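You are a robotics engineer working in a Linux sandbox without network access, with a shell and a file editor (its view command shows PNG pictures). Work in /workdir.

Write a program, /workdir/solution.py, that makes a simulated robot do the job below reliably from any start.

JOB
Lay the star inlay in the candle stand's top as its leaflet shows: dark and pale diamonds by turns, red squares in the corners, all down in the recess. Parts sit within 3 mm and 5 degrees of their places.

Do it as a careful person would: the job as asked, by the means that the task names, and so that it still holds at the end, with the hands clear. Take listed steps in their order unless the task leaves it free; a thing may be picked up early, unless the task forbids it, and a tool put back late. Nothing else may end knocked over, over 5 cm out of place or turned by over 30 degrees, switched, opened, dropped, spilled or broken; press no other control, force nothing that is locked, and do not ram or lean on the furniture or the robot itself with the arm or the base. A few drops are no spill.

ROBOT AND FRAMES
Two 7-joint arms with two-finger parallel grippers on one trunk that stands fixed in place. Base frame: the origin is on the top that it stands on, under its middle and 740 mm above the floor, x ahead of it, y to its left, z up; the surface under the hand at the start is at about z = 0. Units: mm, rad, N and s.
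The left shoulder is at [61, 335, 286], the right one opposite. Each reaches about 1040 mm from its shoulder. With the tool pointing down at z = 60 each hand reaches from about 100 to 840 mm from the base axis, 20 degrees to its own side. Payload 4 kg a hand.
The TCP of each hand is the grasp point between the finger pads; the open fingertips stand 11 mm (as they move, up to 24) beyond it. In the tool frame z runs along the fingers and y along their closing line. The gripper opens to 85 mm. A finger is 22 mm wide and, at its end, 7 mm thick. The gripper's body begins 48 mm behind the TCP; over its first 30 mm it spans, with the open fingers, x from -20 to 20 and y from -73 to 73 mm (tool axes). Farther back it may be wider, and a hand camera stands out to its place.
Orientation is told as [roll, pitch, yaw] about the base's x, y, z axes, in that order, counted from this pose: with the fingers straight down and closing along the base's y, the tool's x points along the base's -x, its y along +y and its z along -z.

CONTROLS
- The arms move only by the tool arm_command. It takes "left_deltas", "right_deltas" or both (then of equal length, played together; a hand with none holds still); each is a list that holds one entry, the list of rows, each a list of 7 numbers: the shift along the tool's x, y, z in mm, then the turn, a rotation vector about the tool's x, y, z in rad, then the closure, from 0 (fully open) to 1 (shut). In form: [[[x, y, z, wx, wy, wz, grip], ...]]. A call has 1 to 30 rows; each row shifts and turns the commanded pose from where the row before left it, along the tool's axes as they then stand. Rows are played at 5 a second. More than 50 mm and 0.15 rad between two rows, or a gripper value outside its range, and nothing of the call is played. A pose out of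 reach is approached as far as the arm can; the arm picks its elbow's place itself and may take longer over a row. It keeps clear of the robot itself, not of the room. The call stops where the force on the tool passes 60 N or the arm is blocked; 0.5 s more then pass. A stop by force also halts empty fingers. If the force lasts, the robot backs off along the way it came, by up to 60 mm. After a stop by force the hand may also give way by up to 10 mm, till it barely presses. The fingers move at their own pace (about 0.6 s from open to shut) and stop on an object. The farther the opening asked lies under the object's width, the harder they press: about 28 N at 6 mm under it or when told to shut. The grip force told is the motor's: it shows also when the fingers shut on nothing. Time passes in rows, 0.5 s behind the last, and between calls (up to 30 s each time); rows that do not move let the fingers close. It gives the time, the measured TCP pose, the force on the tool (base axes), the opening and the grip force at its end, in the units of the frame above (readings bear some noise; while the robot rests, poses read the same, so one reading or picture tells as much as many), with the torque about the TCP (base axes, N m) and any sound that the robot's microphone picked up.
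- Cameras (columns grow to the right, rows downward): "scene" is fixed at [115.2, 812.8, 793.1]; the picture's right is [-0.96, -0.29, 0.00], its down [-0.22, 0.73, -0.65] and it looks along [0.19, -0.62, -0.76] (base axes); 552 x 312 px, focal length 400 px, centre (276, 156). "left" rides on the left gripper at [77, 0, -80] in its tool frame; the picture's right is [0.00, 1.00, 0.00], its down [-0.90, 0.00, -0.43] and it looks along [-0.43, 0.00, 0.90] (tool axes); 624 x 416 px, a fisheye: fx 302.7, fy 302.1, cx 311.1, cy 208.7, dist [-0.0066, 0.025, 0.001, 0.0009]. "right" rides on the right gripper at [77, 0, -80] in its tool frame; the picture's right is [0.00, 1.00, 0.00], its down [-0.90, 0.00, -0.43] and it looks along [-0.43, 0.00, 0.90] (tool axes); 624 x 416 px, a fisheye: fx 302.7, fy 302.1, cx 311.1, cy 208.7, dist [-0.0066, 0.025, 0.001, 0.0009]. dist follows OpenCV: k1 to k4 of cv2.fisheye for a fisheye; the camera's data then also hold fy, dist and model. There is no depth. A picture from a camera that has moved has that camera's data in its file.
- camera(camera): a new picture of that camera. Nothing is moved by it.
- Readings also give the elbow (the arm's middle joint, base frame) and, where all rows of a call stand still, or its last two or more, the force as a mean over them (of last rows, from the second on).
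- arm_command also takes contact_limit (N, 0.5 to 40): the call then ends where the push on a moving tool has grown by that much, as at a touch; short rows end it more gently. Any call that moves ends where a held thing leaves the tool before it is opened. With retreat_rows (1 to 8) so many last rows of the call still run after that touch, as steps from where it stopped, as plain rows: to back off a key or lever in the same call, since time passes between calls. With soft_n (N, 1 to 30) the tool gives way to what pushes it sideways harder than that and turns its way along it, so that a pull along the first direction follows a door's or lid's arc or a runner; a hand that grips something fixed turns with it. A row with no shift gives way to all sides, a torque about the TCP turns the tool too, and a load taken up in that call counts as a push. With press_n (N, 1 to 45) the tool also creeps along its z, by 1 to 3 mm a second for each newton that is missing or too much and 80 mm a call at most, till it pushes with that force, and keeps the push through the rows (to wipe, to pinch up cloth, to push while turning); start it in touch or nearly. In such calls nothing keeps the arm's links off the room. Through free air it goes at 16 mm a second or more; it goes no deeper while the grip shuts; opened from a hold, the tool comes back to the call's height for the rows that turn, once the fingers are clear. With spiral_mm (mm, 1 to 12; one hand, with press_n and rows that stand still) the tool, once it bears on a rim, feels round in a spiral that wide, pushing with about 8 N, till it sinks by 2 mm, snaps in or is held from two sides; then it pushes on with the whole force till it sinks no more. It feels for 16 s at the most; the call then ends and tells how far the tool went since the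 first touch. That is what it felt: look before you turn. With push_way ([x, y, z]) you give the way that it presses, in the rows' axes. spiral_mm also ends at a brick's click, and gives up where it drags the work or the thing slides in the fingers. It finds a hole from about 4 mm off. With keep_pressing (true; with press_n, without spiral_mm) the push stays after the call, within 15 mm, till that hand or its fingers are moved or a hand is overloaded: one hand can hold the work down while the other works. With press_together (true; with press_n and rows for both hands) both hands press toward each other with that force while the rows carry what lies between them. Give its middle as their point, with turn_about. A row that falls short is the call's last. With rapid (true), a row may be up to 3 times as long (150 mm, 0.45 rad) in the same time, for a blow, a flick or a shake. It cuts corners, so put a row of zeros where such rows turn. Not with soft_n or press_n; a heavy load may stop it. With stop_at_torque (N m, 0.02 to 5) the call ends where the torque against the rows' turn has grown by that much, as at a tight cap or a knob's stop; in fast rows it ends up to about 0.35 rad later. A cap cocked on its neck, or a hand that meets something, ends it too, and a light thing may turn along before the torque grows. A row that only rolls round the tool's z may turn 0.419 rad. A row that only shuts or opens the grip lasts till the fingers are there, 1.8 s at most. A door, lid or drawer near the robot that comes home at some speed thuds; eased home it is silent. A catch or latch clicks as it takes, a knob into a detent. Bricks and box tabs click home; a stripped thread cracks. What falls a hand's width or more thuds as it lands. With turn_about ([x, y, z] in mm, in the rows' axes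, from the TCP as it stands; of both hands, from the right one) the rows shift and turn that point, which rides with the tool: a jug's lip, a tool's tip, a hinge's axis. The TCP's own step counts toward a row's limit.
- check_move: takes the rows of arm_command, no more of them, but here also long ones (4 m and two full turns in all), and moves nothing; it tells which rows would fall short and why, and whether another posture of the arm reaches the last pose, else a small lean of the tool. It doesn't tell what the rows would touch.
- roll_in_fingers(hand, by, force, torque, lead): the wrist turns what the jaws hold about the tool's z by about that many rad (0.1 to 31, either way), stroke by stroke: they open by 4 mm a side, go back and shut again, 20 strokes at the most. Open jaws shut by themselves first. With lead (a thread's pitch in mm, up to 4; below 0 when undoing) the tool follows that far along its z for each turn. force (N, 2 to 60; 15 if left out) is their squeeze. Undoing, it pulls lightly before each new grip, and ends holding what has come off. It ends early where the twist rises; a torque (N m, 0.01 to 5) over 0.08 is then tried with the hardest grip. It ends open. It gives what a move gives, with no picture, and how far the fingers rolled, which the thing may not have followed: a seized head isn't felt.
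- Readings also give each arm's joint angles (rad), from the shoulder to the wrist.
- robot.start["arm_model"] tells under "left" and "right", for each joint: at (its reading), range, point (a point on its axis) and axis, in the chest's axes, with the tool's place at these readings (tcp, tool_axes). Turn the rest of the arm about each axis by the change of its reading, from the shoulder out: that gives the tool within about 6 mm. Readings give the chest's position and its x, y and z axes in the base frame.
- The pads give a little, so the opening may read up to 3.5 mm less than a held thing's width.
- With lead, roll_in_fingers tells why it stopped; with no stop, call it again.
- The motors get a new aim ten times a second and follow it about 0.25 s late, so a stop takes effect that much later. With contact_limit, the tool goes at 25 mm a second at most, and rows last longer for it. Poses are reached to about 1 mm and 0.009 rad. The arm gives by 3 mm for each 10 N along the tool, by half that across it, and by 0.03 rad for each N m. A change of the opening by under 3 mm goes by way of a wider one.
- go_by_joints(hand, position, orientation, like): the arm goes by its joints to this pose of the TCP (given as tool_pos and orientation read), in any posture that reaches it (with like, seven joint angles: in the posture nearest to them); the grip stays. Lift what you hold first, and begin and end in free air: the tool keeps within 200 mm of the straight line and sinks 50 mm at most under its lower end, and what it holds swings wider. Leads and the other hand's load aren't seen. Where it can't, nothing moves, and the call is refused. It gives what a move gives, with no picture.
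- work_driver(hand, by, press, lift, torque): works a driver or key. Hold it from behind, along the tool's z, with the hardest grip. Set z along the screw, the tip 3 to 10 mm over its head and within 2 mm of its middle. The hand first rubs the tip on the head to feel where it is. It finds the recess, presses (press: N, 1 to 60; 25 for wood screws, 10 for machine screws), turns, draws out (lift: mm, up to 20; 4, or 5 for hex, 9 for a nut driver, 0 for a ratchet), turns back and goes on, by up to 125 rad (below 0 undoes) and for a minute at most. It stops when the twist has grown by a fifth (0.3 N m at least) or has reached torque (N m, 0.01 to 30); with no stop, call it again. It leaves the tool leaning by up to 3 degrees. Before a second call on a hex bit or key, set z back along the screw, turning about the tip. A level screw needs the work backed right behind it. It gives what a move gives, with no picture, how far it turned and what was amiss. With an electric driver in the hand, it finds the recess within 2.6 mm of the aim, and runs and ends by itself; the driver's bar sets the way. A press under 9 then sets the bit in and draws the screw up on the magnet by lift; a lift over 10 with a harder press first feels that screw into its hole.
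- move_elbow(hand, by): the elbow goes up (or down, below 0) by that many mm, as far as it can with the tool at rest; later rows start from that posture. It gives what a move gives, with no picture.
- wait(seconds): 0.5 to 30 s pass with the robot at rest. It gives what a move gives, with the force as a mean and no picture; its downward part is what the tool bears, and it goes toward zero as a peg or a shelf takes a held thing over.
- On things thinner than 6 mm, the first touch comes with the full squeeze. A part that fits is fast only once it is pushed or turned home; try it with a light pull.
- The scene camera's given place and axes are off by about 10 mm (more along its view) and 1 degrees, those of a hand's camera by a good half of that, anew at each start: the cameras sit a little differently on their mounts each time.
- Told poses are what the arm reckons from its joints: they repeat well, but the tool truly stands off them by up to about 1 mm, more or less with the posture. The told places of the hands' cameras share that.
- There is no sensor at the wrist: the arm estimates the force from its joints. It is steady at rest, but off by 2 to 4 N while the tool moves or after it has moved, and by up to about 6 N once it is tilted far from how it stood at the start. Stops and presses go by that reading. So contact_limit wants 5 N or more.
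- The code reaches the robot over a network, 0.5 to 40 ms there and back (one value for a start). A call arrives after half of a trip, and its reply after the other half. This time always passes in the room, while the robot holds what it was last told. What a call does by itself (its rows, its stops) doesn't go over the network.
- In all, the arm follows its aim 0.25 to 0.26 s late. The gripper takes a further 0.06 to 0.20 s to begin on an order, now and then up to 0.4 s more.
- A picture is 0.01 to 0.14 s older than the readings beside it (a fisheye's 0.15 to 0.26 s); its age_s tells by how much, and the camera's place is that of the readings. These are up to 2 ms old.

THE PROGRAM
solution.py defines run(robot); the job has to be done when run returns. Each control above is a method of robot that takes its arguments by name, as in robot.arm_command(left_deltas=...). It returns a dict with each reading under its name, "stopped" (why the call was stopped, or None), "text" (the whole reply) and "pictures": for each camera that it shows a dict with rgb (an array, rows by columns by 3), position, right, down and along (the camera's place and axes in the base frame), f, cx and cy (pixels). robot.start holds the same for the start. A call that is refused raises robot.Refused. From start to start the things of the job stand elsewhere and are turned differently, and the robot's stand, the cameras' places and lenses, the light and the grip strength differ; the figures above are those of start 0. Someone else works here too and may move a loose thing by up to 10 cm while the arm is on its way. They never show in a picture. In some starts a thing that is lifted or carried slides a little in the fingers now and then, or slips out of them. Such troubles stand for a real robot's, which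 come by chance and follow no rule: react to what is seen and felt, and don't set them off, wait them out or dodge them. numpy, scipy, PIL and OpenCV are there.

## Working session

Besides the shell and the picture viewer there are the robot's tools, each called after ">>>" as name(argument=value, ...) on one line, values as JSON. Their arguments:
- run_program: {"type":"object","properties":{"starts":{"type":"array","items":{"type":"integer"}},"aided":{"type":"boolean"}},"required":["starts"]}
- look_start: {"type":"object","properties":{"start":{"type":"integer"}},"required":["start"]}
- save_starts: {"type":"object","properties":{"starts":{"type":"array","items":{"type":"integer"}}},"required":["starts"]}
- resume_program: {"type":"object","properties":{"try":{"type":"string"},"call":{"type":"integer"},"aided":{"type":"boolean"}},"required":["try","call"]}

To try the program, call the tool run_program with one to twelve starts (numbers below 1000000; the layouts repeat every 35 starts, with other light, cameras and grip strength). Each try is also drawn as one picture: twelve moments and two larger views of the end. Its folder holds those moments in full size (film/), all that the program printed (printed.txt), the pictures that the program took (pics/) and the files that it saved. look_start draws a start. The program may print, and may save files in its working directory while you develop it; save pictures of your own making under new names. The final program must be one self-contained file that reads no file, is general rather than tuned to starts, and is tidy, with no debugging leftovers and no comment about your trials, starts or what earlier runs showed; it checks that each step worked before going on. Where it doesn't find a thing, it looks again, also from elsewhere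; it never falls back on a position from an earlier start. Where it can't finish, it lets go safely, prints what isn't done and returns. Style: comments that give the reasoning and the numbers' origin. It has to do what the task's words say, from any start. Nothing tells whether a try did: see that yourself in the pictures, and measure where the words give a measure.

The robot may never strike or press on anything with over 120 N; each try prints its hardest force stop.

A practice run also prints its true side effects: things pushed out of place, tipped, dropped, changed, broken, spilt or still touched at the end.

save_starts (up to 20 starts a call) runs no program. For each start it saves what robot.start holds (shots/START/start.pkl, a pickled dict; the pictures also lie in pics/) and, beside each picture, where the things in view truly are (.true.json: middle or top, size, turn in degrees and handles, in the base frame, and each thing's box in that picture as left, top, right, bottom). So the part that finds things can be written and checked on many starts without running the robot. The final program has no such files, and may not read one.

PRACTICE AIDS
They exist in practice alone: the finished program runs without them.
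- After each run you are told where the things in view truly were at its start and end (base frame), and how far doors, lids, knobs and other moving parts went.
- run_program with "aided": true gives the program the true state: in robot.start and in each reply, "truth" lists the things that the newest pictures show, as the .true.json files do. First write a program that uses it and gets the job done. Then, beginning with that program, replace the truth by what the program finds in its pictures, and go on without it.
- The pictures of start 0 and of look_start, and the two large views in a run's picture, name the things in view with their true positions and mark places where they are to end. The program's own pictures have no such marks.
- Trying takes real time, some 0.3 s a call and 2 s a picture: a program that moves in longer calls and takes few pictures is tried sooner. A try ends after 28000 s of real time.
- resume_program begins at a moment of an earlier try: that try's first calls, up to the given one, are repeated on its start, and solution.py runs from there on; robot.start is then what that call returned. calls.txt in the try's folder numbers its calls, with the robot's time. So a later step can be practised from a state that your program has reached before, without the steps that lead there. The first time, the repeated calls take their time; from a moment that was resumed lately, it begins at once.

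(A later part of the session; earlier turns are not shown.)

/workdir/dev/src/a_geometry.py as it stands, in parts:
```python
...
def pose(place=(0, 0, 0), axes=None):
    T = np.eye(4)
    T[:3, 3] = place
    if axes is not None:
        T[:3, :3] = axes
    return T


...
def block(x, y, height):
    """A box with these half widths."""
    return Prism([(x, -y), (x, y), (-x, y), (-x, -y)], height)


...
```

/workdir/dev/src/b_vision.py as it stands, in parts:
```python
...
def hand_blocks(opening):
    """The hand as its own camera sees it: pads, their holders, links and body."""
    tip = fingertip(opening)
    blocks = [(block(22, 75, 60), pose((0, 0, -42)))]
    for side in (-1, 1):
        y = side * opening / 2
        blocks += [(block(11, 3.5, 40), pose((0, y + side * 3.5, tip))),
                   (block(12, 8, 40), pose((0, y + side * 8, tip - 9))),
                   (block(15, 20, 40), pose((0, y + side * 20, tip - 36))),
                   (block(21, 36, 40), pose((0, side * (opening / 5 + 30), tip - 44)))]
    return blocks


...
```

```bash
cd /workdir; grep -v '^$' runs/010_start2/printed.txt | cut -c1-210 | head -90
```

```text
   9.3 HOP off [ 0.21 -0.01  0.21  0.01 -0.    0.    0.  ]
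  18.7 look 0 tool (287.4 163.5 415.3 y-143.6 t25.0) w 85.0
  18.7   find_top True (341.8 200.3 24.2 y-0.9 t0.7)
  25.0 look 1 tool (301.8 312.9 360.2 y-70.4 t0.2) w 85.0
  25.0   find_top True (334.2 198.1 21.4 y-1.0 t0.7)
  32.5 look 2 tool (311.9 170.1 127.1 y-130.6 t25.0) w 85.0
  32.5   find_top True (341.1 197.4 23.6 y-0.7 t0.6)
  40.7 look 3 tool (334.2 197.2 93.4 y169.6 t0.3) w 85.0
  40.7   find_top True (342.7 193.3 22.1 y-0.8 t0.6)
  49.5 look 4 tool (337.9 228.1 127.4 y95.5 t25.0) w 85.0
  49.5   find_top True (340.9 189.9 24.2 y-0.6 t0.7)
  56.6 look 5 tool (346.5 192.7 93.9 y20.8 t0.2) w 85.0
  56.6   find_top True (336.3 192.6 22.0 y-0.9 t0.5)
  56.6 calib [-1.48  2.24  0.22 -7.01  3.8  -9.99 -0.58 -2.13 -0.58 -3.05] (339.4 193.8 23.9 y-0.1 t0.0) dis 0.40
  56.6   loose r(434,396,13) r(451,25,13) r(487,-120,13) r(521,466,13) d(233,448,13) d(348,411,13) p(163,378,13) p(302,18,13) p(411,494,13)
  56.6   loose r(434,397,13) r(451,25,13) r(487,-120,13) r(521,468,13) d(234,449,13) d(348,411,13) p(164,378,13) p(303,19,13) p(411,494,13) d(117,31,13) d(304,-74,13)
  56.6 SEEK
  68.2 look 6 tool (445.4 123.8 252.0 y15.6 t17.1) w 85.0
  68.2   via [[461.0, 172.0, 345.0], [660.0, 269.0, 415.0]]
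  76.5 look 7 tool (658.4 268.8 415.3 y137.3 t25.0) w 85.0
  76.5   via [[374.0, -13.0, 316.0], [180.0, -93.0, 225.0]]
  85.3 look 8 tool (180.1 -93.0 225.3 y45.9 t25.1) w 85.0
  85.3   loose r(434,397,13) r(452,24,13) r(487,-121,13) r(521,468,13) d(232,448,13) d(348,411,13) p(163,378,13) p(303,19,13) p(411,494,13) d(117,31,13) d(304,-74,13) p(204,-39,13)
  85.3 PLAN red (451.9 24.4 12.5 y64.3 t0.0) slot 3 cost 0.3 tilt 0 open 52 q [ 0.66  0.69  0.    1.64 -0.    0.81  1.36]
  93.8 look 9 tool (451.3 24.1 83.4 y64.5 t0.2) w 52.3
 101.7   picked w 41.3 35.5
 104.4 look 10 tool (390.0 142.4 86.7 y89.9 t0.4) w 41.3
 104.4   held moved [-0.28 -0.46 -0.39] rot [ 0.02  7.11 -1.9 ] sup 0.87 n13 at [-0.24 -0.44 14.55]
 104.4   top True (339.2 193.5 23.7 y0.0 t0.0) sup 0.83 n59
 108.0 look 11 tool (387.6 143.4 47.3 y89.9 t0.6) w 41.3
 108.0   held moved [ 0.13  0.07 -0.18] rot [ 0.16 -0.07 -3.46] sup 0.53 n8 at [-0.11 -0.37 14.38]
 108.0   held moved [ 0.12  0.07 -0.16] rot [ 0.16 -0.34 -3.46] sup 0.53 n8 at [-0.12 -0.37 14.39]
Looking again: the red square can't be made out in the fingers.
 108.0 RECOVER
 109.4 INSPECT
 116.0 look 12 tool (365.6 210.1 108.9 y30.0 t25.3) w 41.3
 116.0   top True (339.8 193.6 23.9 y-0.1 t0.0) sup 0.96 n103
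 116.0   loose r(434,397,13) r(489,-120,13) r(521,468,13) d(232,448,13) d(348,411,13) p(163,378,13) p(303,18,13) p(411,494,13) d(117,31,13) d(305,-75,13) p(204,-39,13)
 116.0 PUT_ASIDE
 128.4 look 13 tool (419.2 -19.5 82.4 y0.3 t0.7) w 51.1
 128.4   loose r(434,397,13) r(489,-120,13) r(521,468,13) d(232,448,13) d(348,411,13) p(163,378,13) p(303,18,13) p(411,494,13) d(117,31,13) d(305,-75,13) p(204,-39,13) r(420,-20,12)
 128.4 SEEK
 128.4 SEEK
 128.4 PLAN red (434.0 397.2 12.9 y11.3 t0.0) slot 0 cost 0.5 tilt 0 open 52 q [-0.18  0.51  0.    2.04 -0.    0.59  1.55]
 132.8   via [[431.0, 102.0, 82.0], [434.0, 397.0, 83.0]]
 139.6 look 14 tool (433.2 397.5 83.1 y101.2 t0.0) w 52.3
 147.4   picked w 41.3 35.9
 150.2 look 15 tool (390.7 244.3 87.0 y90.1 t0.2) w 41.3
 150.2   held moved [-0.13 -0.58  0.5 ] rot [-0.27 -2.64  3.81] sup 0.87 n13 at [-0.29 -0.22 15.74]
 150.2   top True (339.6 193.4 23.8 y-0.1 t0.1) sup 0.81 n79
 153.7 look 16 tool (388.1 242.4 48.6 y90.2 t0.5) w 41.3
 153.7   held moved [ 0.22 -0.12 -0.39] rot [-0.06  3.04  1.04] sup 0.93 n14 at [-0.07 -0.34 15.35]
 153.7   top True (339.6 194.0 23.9 y-0.0 t0.1) sup 0.79 n52
 159.7   settled True [ 0.14  0.06 -0.54] rot [-3.47  3.76 -4.8 ] F [-0.1, 0.5, 0.9]
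 163.3 look 17 tool (389.8 244.9 105.6 y90.5 t0.1) w 47.2
 163.3   top True (339.7 193.5 23.8 y-0.1 t0.1) sup 0.77 n106
 163.3   SLOT 0 False exp [ 0.57 -0.57] -0.0 | [ 0.13  0.12 -0.  ] [0.  0.  0.1] s0.79 n24 | [ 1.09  0.76 -2.22] [ 0.4 -1.1  0.4] s0.96 n24
Looking again: the red square doesn't sit in its place.
 163.3 RECOVER
 163.3 INSPECT
 168.5 look 18 tool (366.3 210.5 109.0 y30.3 t25.0) w 47.2
 168.5   top True (339.7 193.8 23.7 y-0.1 t0.0) sup 0.95 n106
 168.5   loose r(489,-120,13) r(521,468,13) d(232,448,13) d(349,411,13) p(163,378,13) p(303,18,13) p(411,494,13) d(117,31,13) d(305,-74,13) p(204,-39,13) r(420,-20,12)
 168.5 SEEK
 172.1 look 19 tool (409.4 267.4 225.3 y46.8 t24.9) w 47.2
 172.1   loose r(489,-120,13) r(521,468,13) d(234,448,13) d(349,411,13) p(164,378,13) p(303,18,13) p(411,494,13) d(117,31,13) d(305,-74,13) p(204,-39,13) r(420,-20,12) r(392,245,31)
 172.1 SEEK
Looking again: the hand can't get at the red square.
 172.1 RECOVER
 172.1 INSPECT
 177.6 look 20 tool (366.0 210.9 108.9 y30.1 t25.0) w 47.2
 177.6   top True (339.9 193.7 23.8 y-0.1 t0.0) sup 0.98 n103
 177.6   SLOT 0 False exp [ 0.86 -0.82] 0.5 | [133.08 226.99 -18.62] [ 0.  -0.  34.4] s1.00 n36 | [-225.53   86.45  -18.71] [ 0.   0.  -9.7] s0.81 n36
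 177.6 SEEK
 181.0 look 21 tool (415.5 294.8 225.5 y77.6 t25.1) w 47.2
 181.0 SEEK
 181.0 PLAN red (392.1 245.8 32.5 y0.2 t0.0) slot 3 cost 1.1 tilt 0 open 52 q [0.24 0.41 0.   2.14 0.   0.6  1.32]
 189.6 look 22 tool (391.3 245.7 103.2 y90.1 t0.2) w 52.3
Looking again: the hand can't get at the red square.
Not laid: red square, red square, red square, red square, dark diamond, dark diamond, dark diamond, dark diamond, pale diamond, pale diamond, pale diamond, pale diamond.
END t=190 cpu=38 laid 0 views 23
```

```bash
cd /workdir; python3 dev/show.py runs/010_start2 11 16 17 20 -s 2 -c 160,120,470,400 -p
```

```text
(no output)
```

View /workdir/view/a.png

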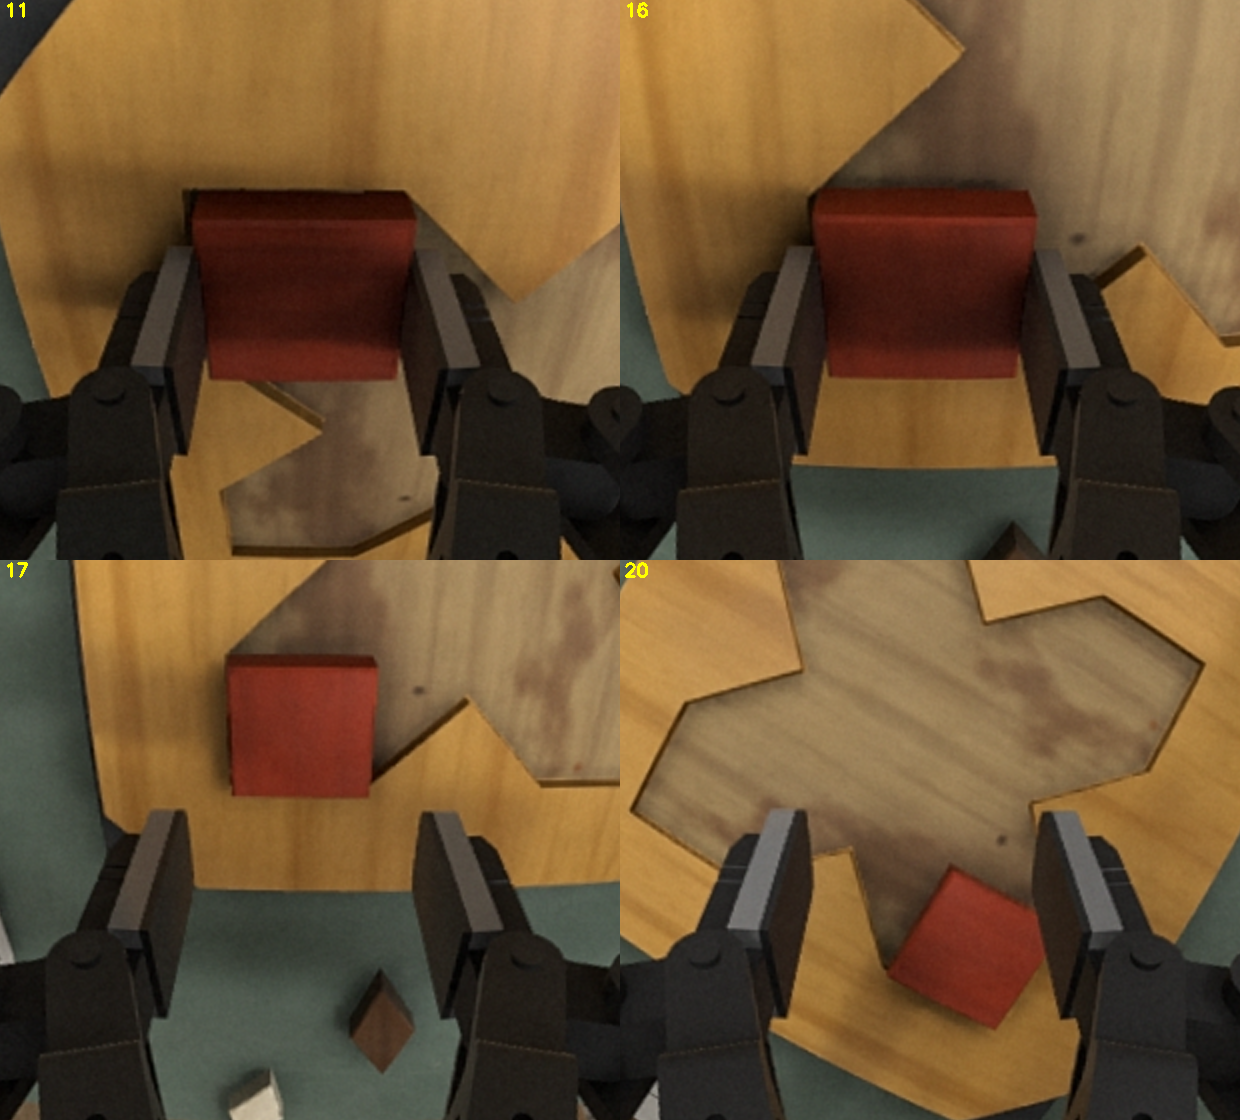

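```bash
cd /workdir; python3 - <<'E'
s=open('dev/src/b_vision.py').read()
a=s.index('    blocks = [(block(22');b=s.index('    return blocks')
s=s[:a]+'''    blocks = [(block(20, 75, 40), pose((0, 0, -47)))]
    for side in (-1, 1):
        for half_x, inner, outer, behind in ((11, 0, 7, 0), (7, 6, 15, 8), (15, 3, 26, 28),
                                             (20, 2, 42, 41), (20, 2, 66, 50)):
            blocks.append((block(half_x, (outer - inner) / 2, 38),
                           pose((0, side * (opening + inner + outer) / 2, tip - behind))))
'''+s[b:]
open('dev/src/b_vision.py','w').write(s)
E
python3 dev/show.py runs/010_start2 3 9 16 -s 1.5 -c 0,200,624,416 -p -h -n 1
```

```text
(no output)
```

View /workdir/view/a.png

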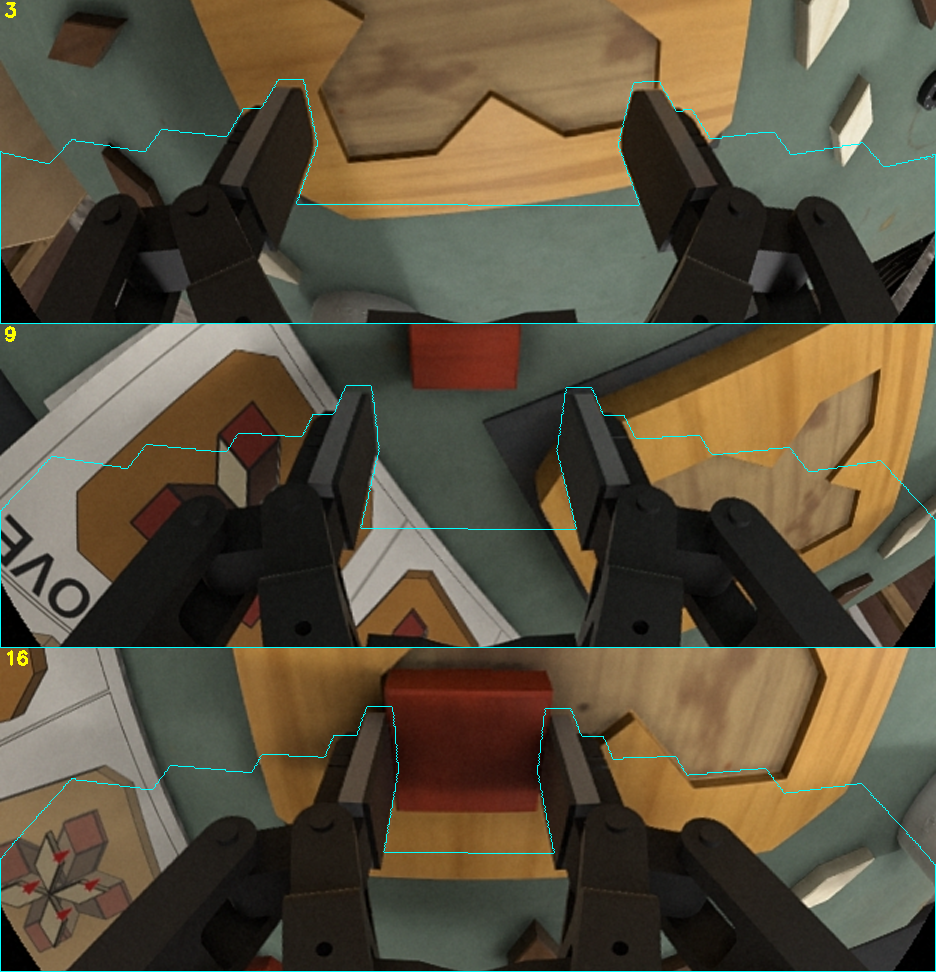

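```bash
cd /workdir && ls dev dev/src runs && wc -l dev/src/*.py && cat dev/src/a_geometry.py dev/src/b_vision.py
```

```text
dev:
build.py
camlib.py
e1.py
e2.py
e3.py
e4.py
e5.py
e6.py
explib.py
lib.py
log.py
mont.py
plot.py
show.py
src
summ.py
summ2.py
t1.py
t10.py
t2.py
t3.py
t4.py
t5.py
t6.py
t7.py
t8.py
t9.py
x_p3.py
x_survey.py

dev/src:
a_geometry.py
b_vision.py
c_arm.py
d_hand.py
e_room.py
f_grips.py
g_work.py
h_job.py

runs:
003_start0
004_start0
005_start0
006_start0
007_start0
008_start0
009_start0
009_start7
010_start2
  165 dev/src/a_geometry.py
  415 dev/src/b_vision.py
  115 dev/src/c_arm.py
  105 dev/src/d_hand.py
  162 dev/src/e_room.py
  122 dev/src/f_grips.py
  160 dev/src/g_work.py
  538 dev/src/h_job.py
 1782 total
import itertools

import cv2
import numpy as np
from scipy import ndimage, optimize
from scipy.spatial.transform import Rotation

# --------------------------------------------------------------------------------------
# Geometry. Lengths are in mm, angles in rad, poses are 4 x 4 matrices.
# --------------------------------------------------------------------------------------

UP = np.array([0.0, 0.0, 1.0])
TOOL_DOWN = np.diag([-1.0, 1.0, -1.0])      # the tool's axes at roll = pitch = yaw = 0


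def pose(place=(0, 0, 0), axes=None):
    T = np.eye(4)
    T[:3, 3] = place
    if axes is not None:
        T[:3, :3] = axes
    return T


def turn(vector):
    return Rotation.from_rotvec(vector).as_matrix()


def flat_pose(x, y, z, yaw):
    return pose((x, y, z), turn(yaw * UP))


def inverse(T):
    return pose(-T[:3, :3].T @ T[:3, 3], T[:3, :3].T)


def carry(T, points):
    return np.asarray(points, float) @ T[:3, :3].T + T[:3, 3]


def raised(T, by):
    return pose(by * UP) @ T


def nudged(T, step):
    """T shifted by step[:3] and turned by step[3:], both in its own axes."""
    return T @ pose(step[:3], turn(step[3:]))


def step_between(A, B):
    """The step that nudges A into B."""
    D = inverse(A) @ B
    return np.r_[D[:3, 3], Rotation.from_matrix(D[:3, :3]).as_rotvec()]


def yaw_of(T):
    return np.arctan2(T[1, 0], T[0, 0])


def tilt_of(T):
    return np.arccos(np.clip(T[2, 2], -1, 1))


def wrap(angle, period=2 * np.pi):
    return (angle + period / 2) % period - period / 2


def length(vectors):
    return np.linalg.norm(vectors, axis=-1)


def unit(vectors):
    return vectors / (length(vectors)[..., None] + 1e-12)


def fourfold(points):
    """The points and their copies after one, two and three quarter turns."""
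    z = np.array([complex(*p) for p in points])
    z = np.concatenate([z * 1j ** k for k in range(4)])
    return np.c_[z.real, z.imag]


class Prism:
    """An upright convex prism. Its frame lies in the middle of its top face."""

    def __init__(self, corners, height, period=2 * np.pi):
        self.corners = np.array(corners, float)             # counter-clockwise
        self.height = height
        self.period = period                                # the turn that maps it on itself
        sides = unit(np.roll(self.corners, -1, 0) - self.corners)
        self.normals = np.c_[sides[:, 1], -sides[:, 0]]
        self.offsets = (self.normals * self.corners).sum(1)

    def outside(self, points):
        """How far points (own frame) lie outside the outline, seen from above."""
        return (np.asarray(points)[..., :2] @ self.normals.T - self.offsets).max(-1)

    def outline(self, count, margin=0.0, z=0.0):
        """count points on each side, and the outward normals there."""
        return outline_points(self.corners, count, margin, z)

    def vertices(self):
        flat = np.c_[self.corners, np.zeros(len(self.corners))]
        return np.vstack([flat, flat - self.height * UP])

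    def hides(self, T, eye, points, grow=0.0):
        """Which points the prism, standing at T, hides from the eye."""
        back = inverse(T)
        eye, points = carry(back, eye), carry(back, points)
        planes = np.vstack([np.c_[self.normals, np.zeros(len(self.normals))], UP, -UP])
        room = np.r_[self.offsets, 0, self.height] + grow - planes @ eye
        rate = (points - eye) @ planes.T
        rate[np.abs(rate) < 1e-9] = 1e-9
        t = room / rate
        enters = np.where(rate < 0, t, 0).max(1)
        leaves = np.where(rate > 0, t, 1).min(1)
        return enters < np.minimum(leaves, 1)


def outline_points(corners, count, margin=0.0, z=0.0):
    ends = np.roll(corners, -1, 0)
    t = np.linspace(margin, 1 - margin, count)[None, :, None]
    points = (corners[:, None] * (1 - t) + ends[:, None] * t).reshape(-1, 2)
    sides = unit(ends - corners)
    normals = np.repeat(np.c_[sides[:, 1], -sides[:, 0], 0 * sides[:, 0]], count, 0)
    return np.c_[points, np.full(len(points), z)], normals


def block(x, y, height):
    """A box with these half widths."""
    return Prism([(x, -y), (x, y), (-x, y), (-x, -y)], height)


# The work, as measured in the hand cameras and by touch. The star is drawn on a grid of
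# 45-degree rhombi; each part is cut a little under its cell, the recess a little over.
GRID = 42.0
PART_PLAY = 0.3
WALL_PLAY = 0.5
THICKNESS = 13.0
SIDE = 11.0
RECESS_DEPTH = 5.0
RIM_HEIGHT = 24.0                           # above the bench: the top lies on a 3 mm pad
HALF_DIAGONAL = GRID / np.sqrt(2)
EIGHTH = np.pi / 8

SQUARE_WIDTH = GRID - 2 * PART_PLAY
DIAMOND_WIDTH = HALF_DIAGONAL - 2 * PART_PLAY           # across two parallel sides
TIP, WAIST = DIAMOND_WIDTH / 2 / np.sin(EIGHTH), DIAMOND_WIDTH / 2 / np.cos(EIGHTH)
SQUARE = Prism(fourfold([(SQUARE_WIDTH / 2, SQUARE_WIDTH / 2)]), THICKNESS, np.pi / 2)
DIAMOND = Prism([(TIP, 0), (0, WAIST), (-TIP, 0), (0, -WAIST)], THICKNESS, np.pi)
SHAPE = {"red": SQUARE, "dark": DIAMOND, "pale": DIAMOND}
WIDTH = {"red": SQUARE_WIDTH, "dark": DIAMOND_WIDTH, "pale": DIAMOND_WIDTH}
NAME = {"red": "red square", "dark": "dark diamond", "pale": "pale diamond"}

TOP = Prism(fourfold([(115, 85), (85, 115)]), 21.0, np.pi / 2)
WALL = GRID + HALF_DIAGONAL + WALL_PLAY
SHOULDER = HALF_DIAGONAL + WALL_PLAY * (1 - np.sqrt(2))
RECESS = fourfold([(GRID + WALL_PLAY * np.sqrt(2), 0), (WALL, SHOULDER), (WALL, WALL),
                   (SHOULDER, WALL)])
LAID = THICKNESS - RECESS_DEPTH             # how far a laid part stands over the rim


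def inside_recess(points):
    """How far points (the top's frame) lie inside the recess's wall."""
    x, y = np.abs(points[..., 0]), np.abs(points[..., 1])
    return np.minimum(WALL - np.maximum(x, y), (RECESS[0, 0] - np.abs(x - y)) / np.sqrt(2))


# --------------------------------------------------------------------------------------
# Seeing
# --------------------------------------------------------------------------------------

# A tone is (log green, log red/green, log blue/green) less the same of the bench's green
# top, which takes out each camera's brightness and colour cast. Each surface has its mean
# tone and the spread that covers its grain, its side faces and the arms' shadows.
TONES = {"bench": ((-0.15, 0.0, 0.0), (0.65, 0.075, 0.09)),
         "pad": ((-0.75, 0.11, 0.15), (0.45, 0.13, 0.12)),
         "rim": ((0.15, 0.43, -0.58), (0.6, 0.15, 0.23)),
         "red": ((-0.65, 0.98, -0.2), (0.8, 0.33, 0.3)),
         "dark": ((-0.75, 0.4, -0.12), (0.52, 0.17, 0.2)),
         "pale": ((0.5, 0.16, -0.05), (0.5, 0.085, 0.11))}
SIDE_TONES = {"red": ((-1.1, 0.95, -0.25), (1.1, 0.45, 0.35)),
              "dark": ((-1.25, 0.36, -0.2), (1.0, 0.22, 0.28)),
              "pale": ((-0.2, 0.17, -0.1), (1.0, 0.1, 0.16))}


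def tone_of(rgb):
    logs = np.log(np.maximum(rgb, 0) + 4)
    return np.stack([logs[..., 1], logs[..., 0] - logs[..., 1], logs[..., 2] - logs[..., 1]], -1)


def likeness(tone, surface, tones=TONES):
    """Near 1 within the surface's spread, falling to 0 soon beyond it."""
    mean, spread = tones[surface]
    return 1 / (1 + (((tone - np.float32(mean)) / np.float32(spread)) ** 2).sum(-1) ** 3)


def fingertip(opening):
    """How far the fingertips stand beyond the TCP. They swing on 57 mm links, and that
    arc joins the told 24 mm (shut) and 11 mm (open)."""
    return -32.85 + np.sqrt(57.15 ** 2 - (opening / 2 - 5.87) ** 2)


def hand_blocks(opening):
    """The hand as its own camera sees it: pads, their holders, links and body."""
    tip = fingertip(opening)
    blocks = [(block(20, 75, 40), pose((0, 0, -47)))]
    for side in (-1, 1):
        for half_x, inner, outer, behind in ((11, 0, 7, 0), (7, 6, 15, 8), (15, 3, 26, 28),
                                             (20, 2, 42, 41), (20, 2, 66, 50)):
            blocks.append((block(half_x, (outer - inner) / 2, 38),
                           pose((0, side * (opening + inner + outer) / 2, tip - behind))))
    return blocks


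class Lens:
    """A camera's optics and its place on its mount; calibration corrects both."""

    def __init__(self, picture, mount):
        self.told = np.array([picture["f"], picture.get("fy", picture["f"]),
                              picture["cx"], picture["cy"]])
        self.dist = picture.get("dist")
        self.told_mount = mount
        self.bench_tone = np.float32([4.7, -0.11, -0.1])    # grey-green, till it is seen
        self.correct(np.zeros(10))

    def correct(self, change):
        """change: the mount's step, then focal scale, centre shift and extra distortion."""
        self.change = np.array(change)
        self.mount = nudged(self.told_mount, self.change[:6])
        self.focal = self.told[:2] * (1 + self.change[6])
        self.centre = self.told[2:] + self.change[7:9]

    def pixels(self, points):
        """Where points, given in the camera's axes, fall in the picture."""
        if self.dist is None:
            scale = 1 / np.maximum(points[..., 2], 1e-3)
        else:
            radius = np.hypot(points[..., 0], points[..., 1]) + 1e-9
            angle = np.arctan2(radius, points[..., 2])
            k, a = self.dist, angle * angle
            bend = k[0] + self.change[9] + a * (k[1] + a * (k[2] + a * k[3]))
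            scale = angle * (1 + a * bend) / radius
        return points[..., :2] * scale[..., None] * self.focal + self.centre


def told_camera_pose(picture):
    axes = np.array([picture["right"], picture["down"], picture["along"]], float).T
    return pose(picture["position"], Rotation.from_matrix(axes).as_matrix())


class View:
    """One picture, with the pose of the tool that carried the camera."""

    def __init__(self, picture, lens, opening=None):
        self.lens = lens
        self.tool = told_camera_pose(picture) @ inverse(lens.told_mount)
        self.rgb = np.asarray(picture["rgb"], np.float32)
        self.size = np.array(self.rgb.shape[1::-1])
        self.hand = [] if opening is None else [(shape, self.tool @ T)
                                                for shape, T in hand_blocks(opening)]
        # The bench is the only large green thing, so the greenish pixels' median is its tone.
        tone = tone_of(cv2.GaussianBlur(self.rgb, (0, 0), 1.0))
        green = (tone[..., 1] + tone[..., 2] < -0.12) & (tone[..., 1] < 0.02) & (tone[..., 0] > 4)
        if green.mean() > 0.05:
            lens.bench_tone = np.median(tone[green], 0)
        self.bench_tone = lens.bench_tone
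        self.tone = tone - self.bench_tone

    @property
    def camera(self):
        return self.tool @ self.lens.mount

    def project(self, points):
        return self.lens.pixels(carry(inverse(self.camera), points))

    def in_frame(self, pixels, border=4):
        # The fisheye's image circle ends about 335 px from the centre.
        return (((pixels >= border) & (pixels <= self.size - 1 - border)).all(-1)
                & (length(pixels - self.size / 2) < 325))

    def sees(self, points, others=()):
        seen = self.in_frame(self.project(points))
        for shape, T in self.hand + list(others):
            seen &= ~shape.hides(T, self.camera[:3, 3], points, grow=1.0)
        return seen

    def covered(self, bodies):
        """The mask of the pixels that these prisms cover."""
        mask = np.zeros(self.rgb.shape[:2], np.uint8)
        for shape, T in bodies:
            lower, upper = (carry(T, shape.outline(8, z=z)[0]) for z in (-shape.height, 0))
            local = carry(inverse(self.camera), np.vstack([lower, (lower + upper) / 2, upper]))
            local = local[local[:, 2] > 0.25 * length(local)]
            if len(local) > 2:
                hull = cv2.convexHull(np.int32(np.round(self.lens.pixels(local))))
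                cv2.fillConvexPoly(mask, hull, 1)
        return mask > 0

    def sample(self, image, pixels):
        grid = np.float32(pixels).reshape(len(pixels), -1, 2)
        values = cv2.remap(image, grid[..., 0], grid[..., 1], cv2.INTER_LINEAR)
        return values.reshape(pixels.shape[:-1] + image.shape[2:])


class Edges:
    """Points on a body's edges (own frame), with the direction in which its colour ends."""

    def __init__(self, surface, points, normals):
        self.surface, self.points, self.normals = surface, points, normals

    def where(self, keep):
        return Edges(self.surface, self.points[keep], self.normals[keep])

    def moved(self, T):
        return Edges(self.surface, carry(T, self.points), self.normals @ T[:3, :3].T)


def part_edges(view, kind, T, others, sunk=False):
    """A part's visible edges: those of its top, and the lower ones of the sides in view,
    unless it is sunk in the recess, whose wall may hide them."""
    upper, normals = SHAPE[kind].outline(6, 0.14)
    lower = upper - SIDE * UP
    facing = ((carry(inverse(T), view.camera[:3, 3]) - upper) * normals).sum(1) > 0
    # A side that shows as a sliver blurs its two edges into one; neither is used then.
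    _, across = edge_pixels(view, Edges(kind, upper, normals), T)
    depth = ((view.project(carry(T, lower)) - view.project(carry(T, upper))) * across).sum(1)
    wide = np.abs(depth) > 3
    edges = Edges(kind, np.vstack([upper, lower]), np.vstack([normals, normals]))
    edges = edges.where(np.r_[~facing | wide, facing & wide & (not sunk)])
    return edges.where(view.sees(carry(T, edges.points), others))


def top_edges(view, T, others):
    """The visible edges of the top's face: the recess's rim and the outer outline."""
    inner, outer = outline_points(RECESS, 5, 0.14), TOP.outline(9, 0.08)
    # Where an outer side is in view, it is the same wood and shows no clear edge.
    away = ((carry(inverse(T), view.camera[:3, 3]) - outer[0]) * outer[1]).sum(1) < 0
    edges = Edges("rim", np.vstack([inner[0], outer[0][away]]),
                  np.vstack([-inner[1], outer[1][away]]))
    return edges.where(view.sees(carry(T, edges.points), others))


def edge_pixels(view, edges, T):
    """The edge points in the picture, and the unit normals of their edges there."""
    at = view.project(carry(T, edges.points))
    along = unit(view.project(carry(T, edges.points + np.cross(UP, edges.normals))) - at)
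    across = np.c_[along[:, 1], -along[:, 0]]
    outward = view.project(carry(T, edges.points + edges.normals)) - at
    return at, across * np.sign((across * outward).sum(1))[:, None]


PROFILE_STEP = 0.5                          # px between the samples across an edge


def edge_strengths(view, edges, at, across, reach):
    """For offsets across each edge: the colour gradient, where the body's colour lies
    just inside it. Seven samples along the edge average the grain away."""
    pad = 8
    count = int(reach / PROFILE_STEP) + pad
    offsets = PROFILE_STEP * np.arange(-count, count + 1)
    along = np.c_[-across[:, 1], across[:, 0]]
    pixels = (at[:, None, None] + across[:, None, None] * offsets[:, None, None]
              + along[:, None, None] * np.linspace(-3, 3, 7)[:, None])
    profile = view.sample(view.rgb, pixels).mean(2)
    slope = length(ndimage.gaussian_filter1d(profile, 1.5, axis=1, order=1)) / PROFILE_STEP
    tone = tone_of(profile) - view.bench_tone
    inside = likeness(tone, edges.surface)
    lower = edges.points[:, 2] < 0
    if lower.any():
        inside[lower] = likeness(tone[lower], edges.surface, SIDE_TONES)
    inside = np.maximum(np.roll(inside, 3, 1), np.roll(inside, 5, 1))
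    return offsets[pad:-pad], slope[:, pad:-pad], inside[:, pad:-pad]


def find_edges(view, edges, T, reach):
    """The nearest clear edge to each predicted one, to a fraction of a pixel, and its weight."""
    at, across = edge_pixels(view, edges, T)
    offsets, slope, inside = edge_strengths(view, edges, at, across, reach + PROFILE_STEP)
    left, middle, right = slope[:, :-2], slope[:, 1:-1], slope[:, 2:]
    clear = inside[:, 1:-1] * middle / (middle + 8) * ((middle >= left) & (middle > right))
    best = (clear * np.exp(-(offsets[1:-1] / reach) ** 2)).argmax(1)
    pick = np.arange(len(at)), best
    bend = np.minimum(left[pick] - 2 * middle[pick] + right[pick], -1e-6)
    offset = offsets[best + 1] + PROFILE_STEP * np.clip((left[pick] - right[pick]) / (2 * bend), -1, 1)
    return at + across * offset[:, None], across, np.where(clear[pick] > 0.15, clear[pick], 0)


def edge_jacobian(view, edges, T, across):
    """How far each edge moves across itself (px) for a unit nudge of the body."""
    at = view.project(carry(T, edges.points))
    sizes = np.array([0.1, 0.1, 0.1, 1e-3, 1e-3, 1e-3])
    moved = [view.project(carry(nudged(T, step), edges.points)) for step in np.diag(sizes)]
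    return ((np.array(moved) - at) * across).sum(-1).T / sizes


def search_pose(view, edges, T, spans):
    """The best of a grid of nudges within the spans, so that the fit starts on the right edges."""
    at, across = edge_pixels(view, edges, T)
    J = edge_jacobian(view, edges, T, across)
    spans = np.array(spans, float)
    counts = np.minimum(np.ceil(np.abs(J).max(0) * spans / 1.2), 12).astype(int)
    steps = np.stack(np.meshgrid(*[np.linspace(-s, s, 2 * n + 1) for s, n in zip(spans, counts)]),
                     -1).reshape(-1, 6)
    moves = J @ steps.T
    offsets, slope, inside = edge_strengths(view, edges, at, across, np.abs(moves).max() + 1)
    strength = ndimage.gaussian_filter1d(inside * slope ** 2 / (slope ** 2 + 15 ** 2), 1.5, axis=1)
    index = np.round((moves - offsets[0]) / PROFILE_STEP).astype(int)
    score = (np.take_along_axis(strength, index, 1).mean(0)
             - 0.01 * ((steps / np.maximum(spans, 1e-9)) ** 2).sum(1))
    return nudged(T, steps[score.argmax()])


def flat_spans(shift, swing):
    return shift, shift, 0, 0, 0, swing


EDGE_NOISE = 0.8            # px; generous, as the errors along one edge are not independent


class Fit:
    """A fitted pose, its standard deviations and the share of its edges that agree."""

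    def __init__(self, T, spread=np.full(6, np.inf), support=0.0, count=0):
        self.T, self.spread, self.support, self.count = T, spread, support, count

    def good(self, support=0.6, within=1.0):
        return self.support >= support and self.count >= 8 and self.spread[:2].max() < within


def fit_pose(view, edges_at, guess, doubt, searches=()):
    """Fits a body to its edges in the picture. doubt holds the guess's six standard
    deviations; searches holds the six spans of each coarse search that comes first."""
    T, prior = guess, np.diag(1 / np.array(doubt) ** 2)
    for spans in searches:
        edges = edges_at(T)
        if len(edges.points) >= 6:
            T = search_pose(view, edges, T, spans)
    for reach in (4.0, 3.0, 2.0, 1.5):
        edges = edges_at(T)
        if len(edges.points) < 6:
            return Fit(guess)
        found, across, clear = find_edges(view, edges, T, reach)
        J = edge_jacobian(view, edges, T, across)
        for _ in range(4):
            miss = ((found - view.project(carry(T, edges.points))) * across).sum(1)
            weight = clear / (1 + (miss / (0.4 * reach)) ** 2) / EDGE_NOISE ** 2
            normal = J.T @ (J * weight[:, None]) + prior
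            T = nudged(T, np.linalg.solve(
                normal, J.T @ (weight * miss) - prior @ step_between(guess, T)))
    agree = (clear > 0) & (np.abs(miss) < 1.0)
    return Fit(T, np.sqrt(np.diag(np.linalg.inv(normal))), agree.mean(), agree.sum())


def fit_part(view, kind, guess, doubt, others=(), searches=(), sunk=False):
    return fit_pose(view, lambda T: part_edges(view, kind, T, others, sunk), guess, doubt, searches)


def fit_top(view, guess, doubt, others=(), searches=()):
    return fit_pose(view, lambda T: top_edges(view, T, others), guess, doubt, searches)


def fit_held(view, kind, held, widely):
    """Where a part sits in the fingers (tool frame). The pads fix it across them; it can only
    slide along them, sink, and pivot about the closing line, so the fit works in those axes."""
    closing = held[1, :2]
    aligned = flat_pose(0, 0, 0, np.arctan2(closing[1], closing[0]) - np.pi / 2)
    back = inverse(aligned)
    searches = [(9, 0, 5, 0, 0.25, 0), (2.5, 0, 1.5, 0, 0.07, 0)] if widely else [(1.5, 0, 1, 0, 0, 0)]
    fit = fit_pose(view, lambda T: part_edges(view, kind, T @ back, ()).moved(back),
                   view.tool @ held @ aligned, (5, 1, 3, 0.006, 0.2 if widely else 0.02, 0.02), searches)
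    fit.T = inverse(view.tool) @ fit.T @ back
    return fit


def calibrate(lens, views, tops):
    """Finds the camera's true place on the hand and its optics from pictures of the top, taken
    with the hand turned differently; tops holds its fit in each. Gives the top's one true
    pose, and by how many mm the pictures still disagree at worst."""
    # The spreads: the mount and the arm's poses as the robot's data sheet has them, the
    # optics within 2 %, and the top level on its pad.
    spread = np.r_[6, 6, 6, 0.012, 0.012, 0.012, 0.02, 5, 5, 0.02, 20, 20, 0.3, 0.002, 0.002, 0.05,
                   np.tile([0.3, 0.3, 0.3, 0.001, 0.001, 0.001], len(views))]
    level = flat_pose(*tops[0][:2, 3], RIM_HEIGHT, yaw_of(tops[0]))
    values = np.r_[lens.change, np.zeros(len(spread) - 10)]

    def misses(values):
        lens.correct(values[:10])
        top, out = nudged(level, values[10:16]), [values / spread]
        for view, slip, (points, found, across, weight) in zip(views, values[16:].reshape(-1, 6), matches):
            camera = nudged(view.tool, slip) @ lens.mount
            miss = ((found - lens.pixels(carry(inverse(camera) @ top, points))) * across).sum(1)
            out.append(miss * weight)
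        return np.concatenate(out)

    for _ in range(2):
        matches = []
        for view, T in zip(views, tops):
            edges = top_edges(view, T, ())
            found, across, clear = find_edges(view, edges, T, 2.0)
            miss = ((found - view.project(carry(T, edges.points))) * across).sum(1)
            weight = np.sqrt(clear / (1 + (miss / 0.6) ** 2)) / EDGE_NOISE
            matches.append((edges.points, found, across, weight))
        values = optimize.least_squares(misses, values, x_scale=spread).x
        lens.correct(values[:10])
        top = nudged(level, values[10:16])
        tops = [fit_top(view, top, (2, 2, 2, 0.01, 0.01, 0.01)).T for view in views]
    return top, length(values[16:].reshape(-1, 6)[:, :3]).max()


class Overhead:
    """A picture redrawn as seen from straight above, for a given height of each place."""

    def __init__(self, view, middle, half, cell, height):
        steps = cell * np.arange(-int(half / cell), int(half / cell) + 1)
        xy = np.stack(np.meshgrid(middle[0] + steps, middle[1] + steps, indexing="ij"), -1)
        self.cell = cell
        self.points = np.dstack([xy, np.broadcast_to(height(xy), xy.shape[:2])])
        pixels = view.project(self.points)
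        hand = view.sample(np.float32(view.covered(view.hand)), pixels) > 0
        self.seen = np.float32(view.in_frame(pixels, 1) & ~hand)
        self.tone = view.sample(view.tone, pixels)

    def map_of(self, surface):
        return likeness(self.tone, surface) * self.seen

    def stencil(self, radius, yaw):
        """The cells within a radius, in the frame of a body that is turned by yaw."""
        steps = self.cell * np.arange(-int(radius / self.cell), int(radius / self.cell) + 1)
        return np.stack(np.meshgrid(steps, steps, indexing="ij"), -1) @ turn(yaw * UP)[:2, :2]

    @staticmethod
    def mean(values, stencil):
        return cv2.filter2D(values, -1, np.float32(stencil / stencil.sum()),
                            borderType=cv2.BORDER_CONSTANT)


def spot_top(view):
    """A score and a rough pose for the top: its ring of yellow wood, with bench or pad
    round it (the leaflet's drawings of it have paper round them)."""
    plan = Overhead(view, (300, 200), 700, 5.0, lambda xy: RIM_HEIGHT)
    rim, ground = plan.map_of("rim"), plan.map_of("bench") + plan.map_of("pad")
    best = 0.0, None
    for yaw in np.radians(np.arange(-45, 45, 3.0)):
        cells = plan.stencil(175, yaw)
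        out, sunk = TOP.outside(cells), inside_recess(cells)
        score = ((plan.mean(rim, (out < 0) & (sunk < 0)) - 0.6 * plan.mean(rim, sunk > 0)
                  - plan.mean(rim, (out > 0) & (out < 25)))
                 * np.minimum(1, 2.5 * plan.mean(ground, (out > 10) & (out < 30))))
        at = np.unravel_index(score.argmax(), score.shape)
        if score[at] > best[0]:
            best = score[at], flat_pose(*plan.points[at], yaw)
    return best


def spot_parts(view, top, kinds, least=0.55):
    """Rough poses of parts: patches of a part's colour and outline, on the top or with
    bench round them. The plan is drawn at half a part's height over whatever it lies on."""
    def on_top(xy):
        return TOP.outside((xy - top[:2, 3]) @ top[:2, :2]) < 0

    eye = view.camera[:3, 3]
    # Beyond 55 degrees from straight down the sides blur the outline too much.
    plan = Overhead(view, eye, min(1.45 * eye[2], 520), 2.0,
                lambda xy: THICKNESS / 2 + RIM_HEIGHT * on_top(xy))
    ground = np.minimum(1, plan.map_of("bench") + plan.map_of("pad") + on_top(plan.points[..., :2]))
    spots = []
    for kind in kinds:
        shape, colour = SHAPE[kind], plan.map_of(kind)
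        yaws = np.arange(0, shape.period, np.pi / 24)
        scores = []
        for yaw in yaws:
            out = shape.outside(plan.stencil(52, yaw))
            scores.append(plan.mean(colour, out < -1) - plan.mean(colour, (out > 3) & (out < 9)))
        radius = length(plan.stencil(52, 0))
        score = np.max(scores, 0) * (plan.mean(ground, (radius > 36) & (radius < 50)) > 0.45)
        peaks = (score > least) & (score == ndimage.maximum_filter(score, 13))
        for i, j in zip(*np.nonzero(peaks)):
            yaw = yaws[np.argmax([s[i, j] for s in scores])]
            spots.append((kind, flat_pose(*(plan.points[i, j] + THICKNESS / 2 * UP), yaw)))
    return spots
```

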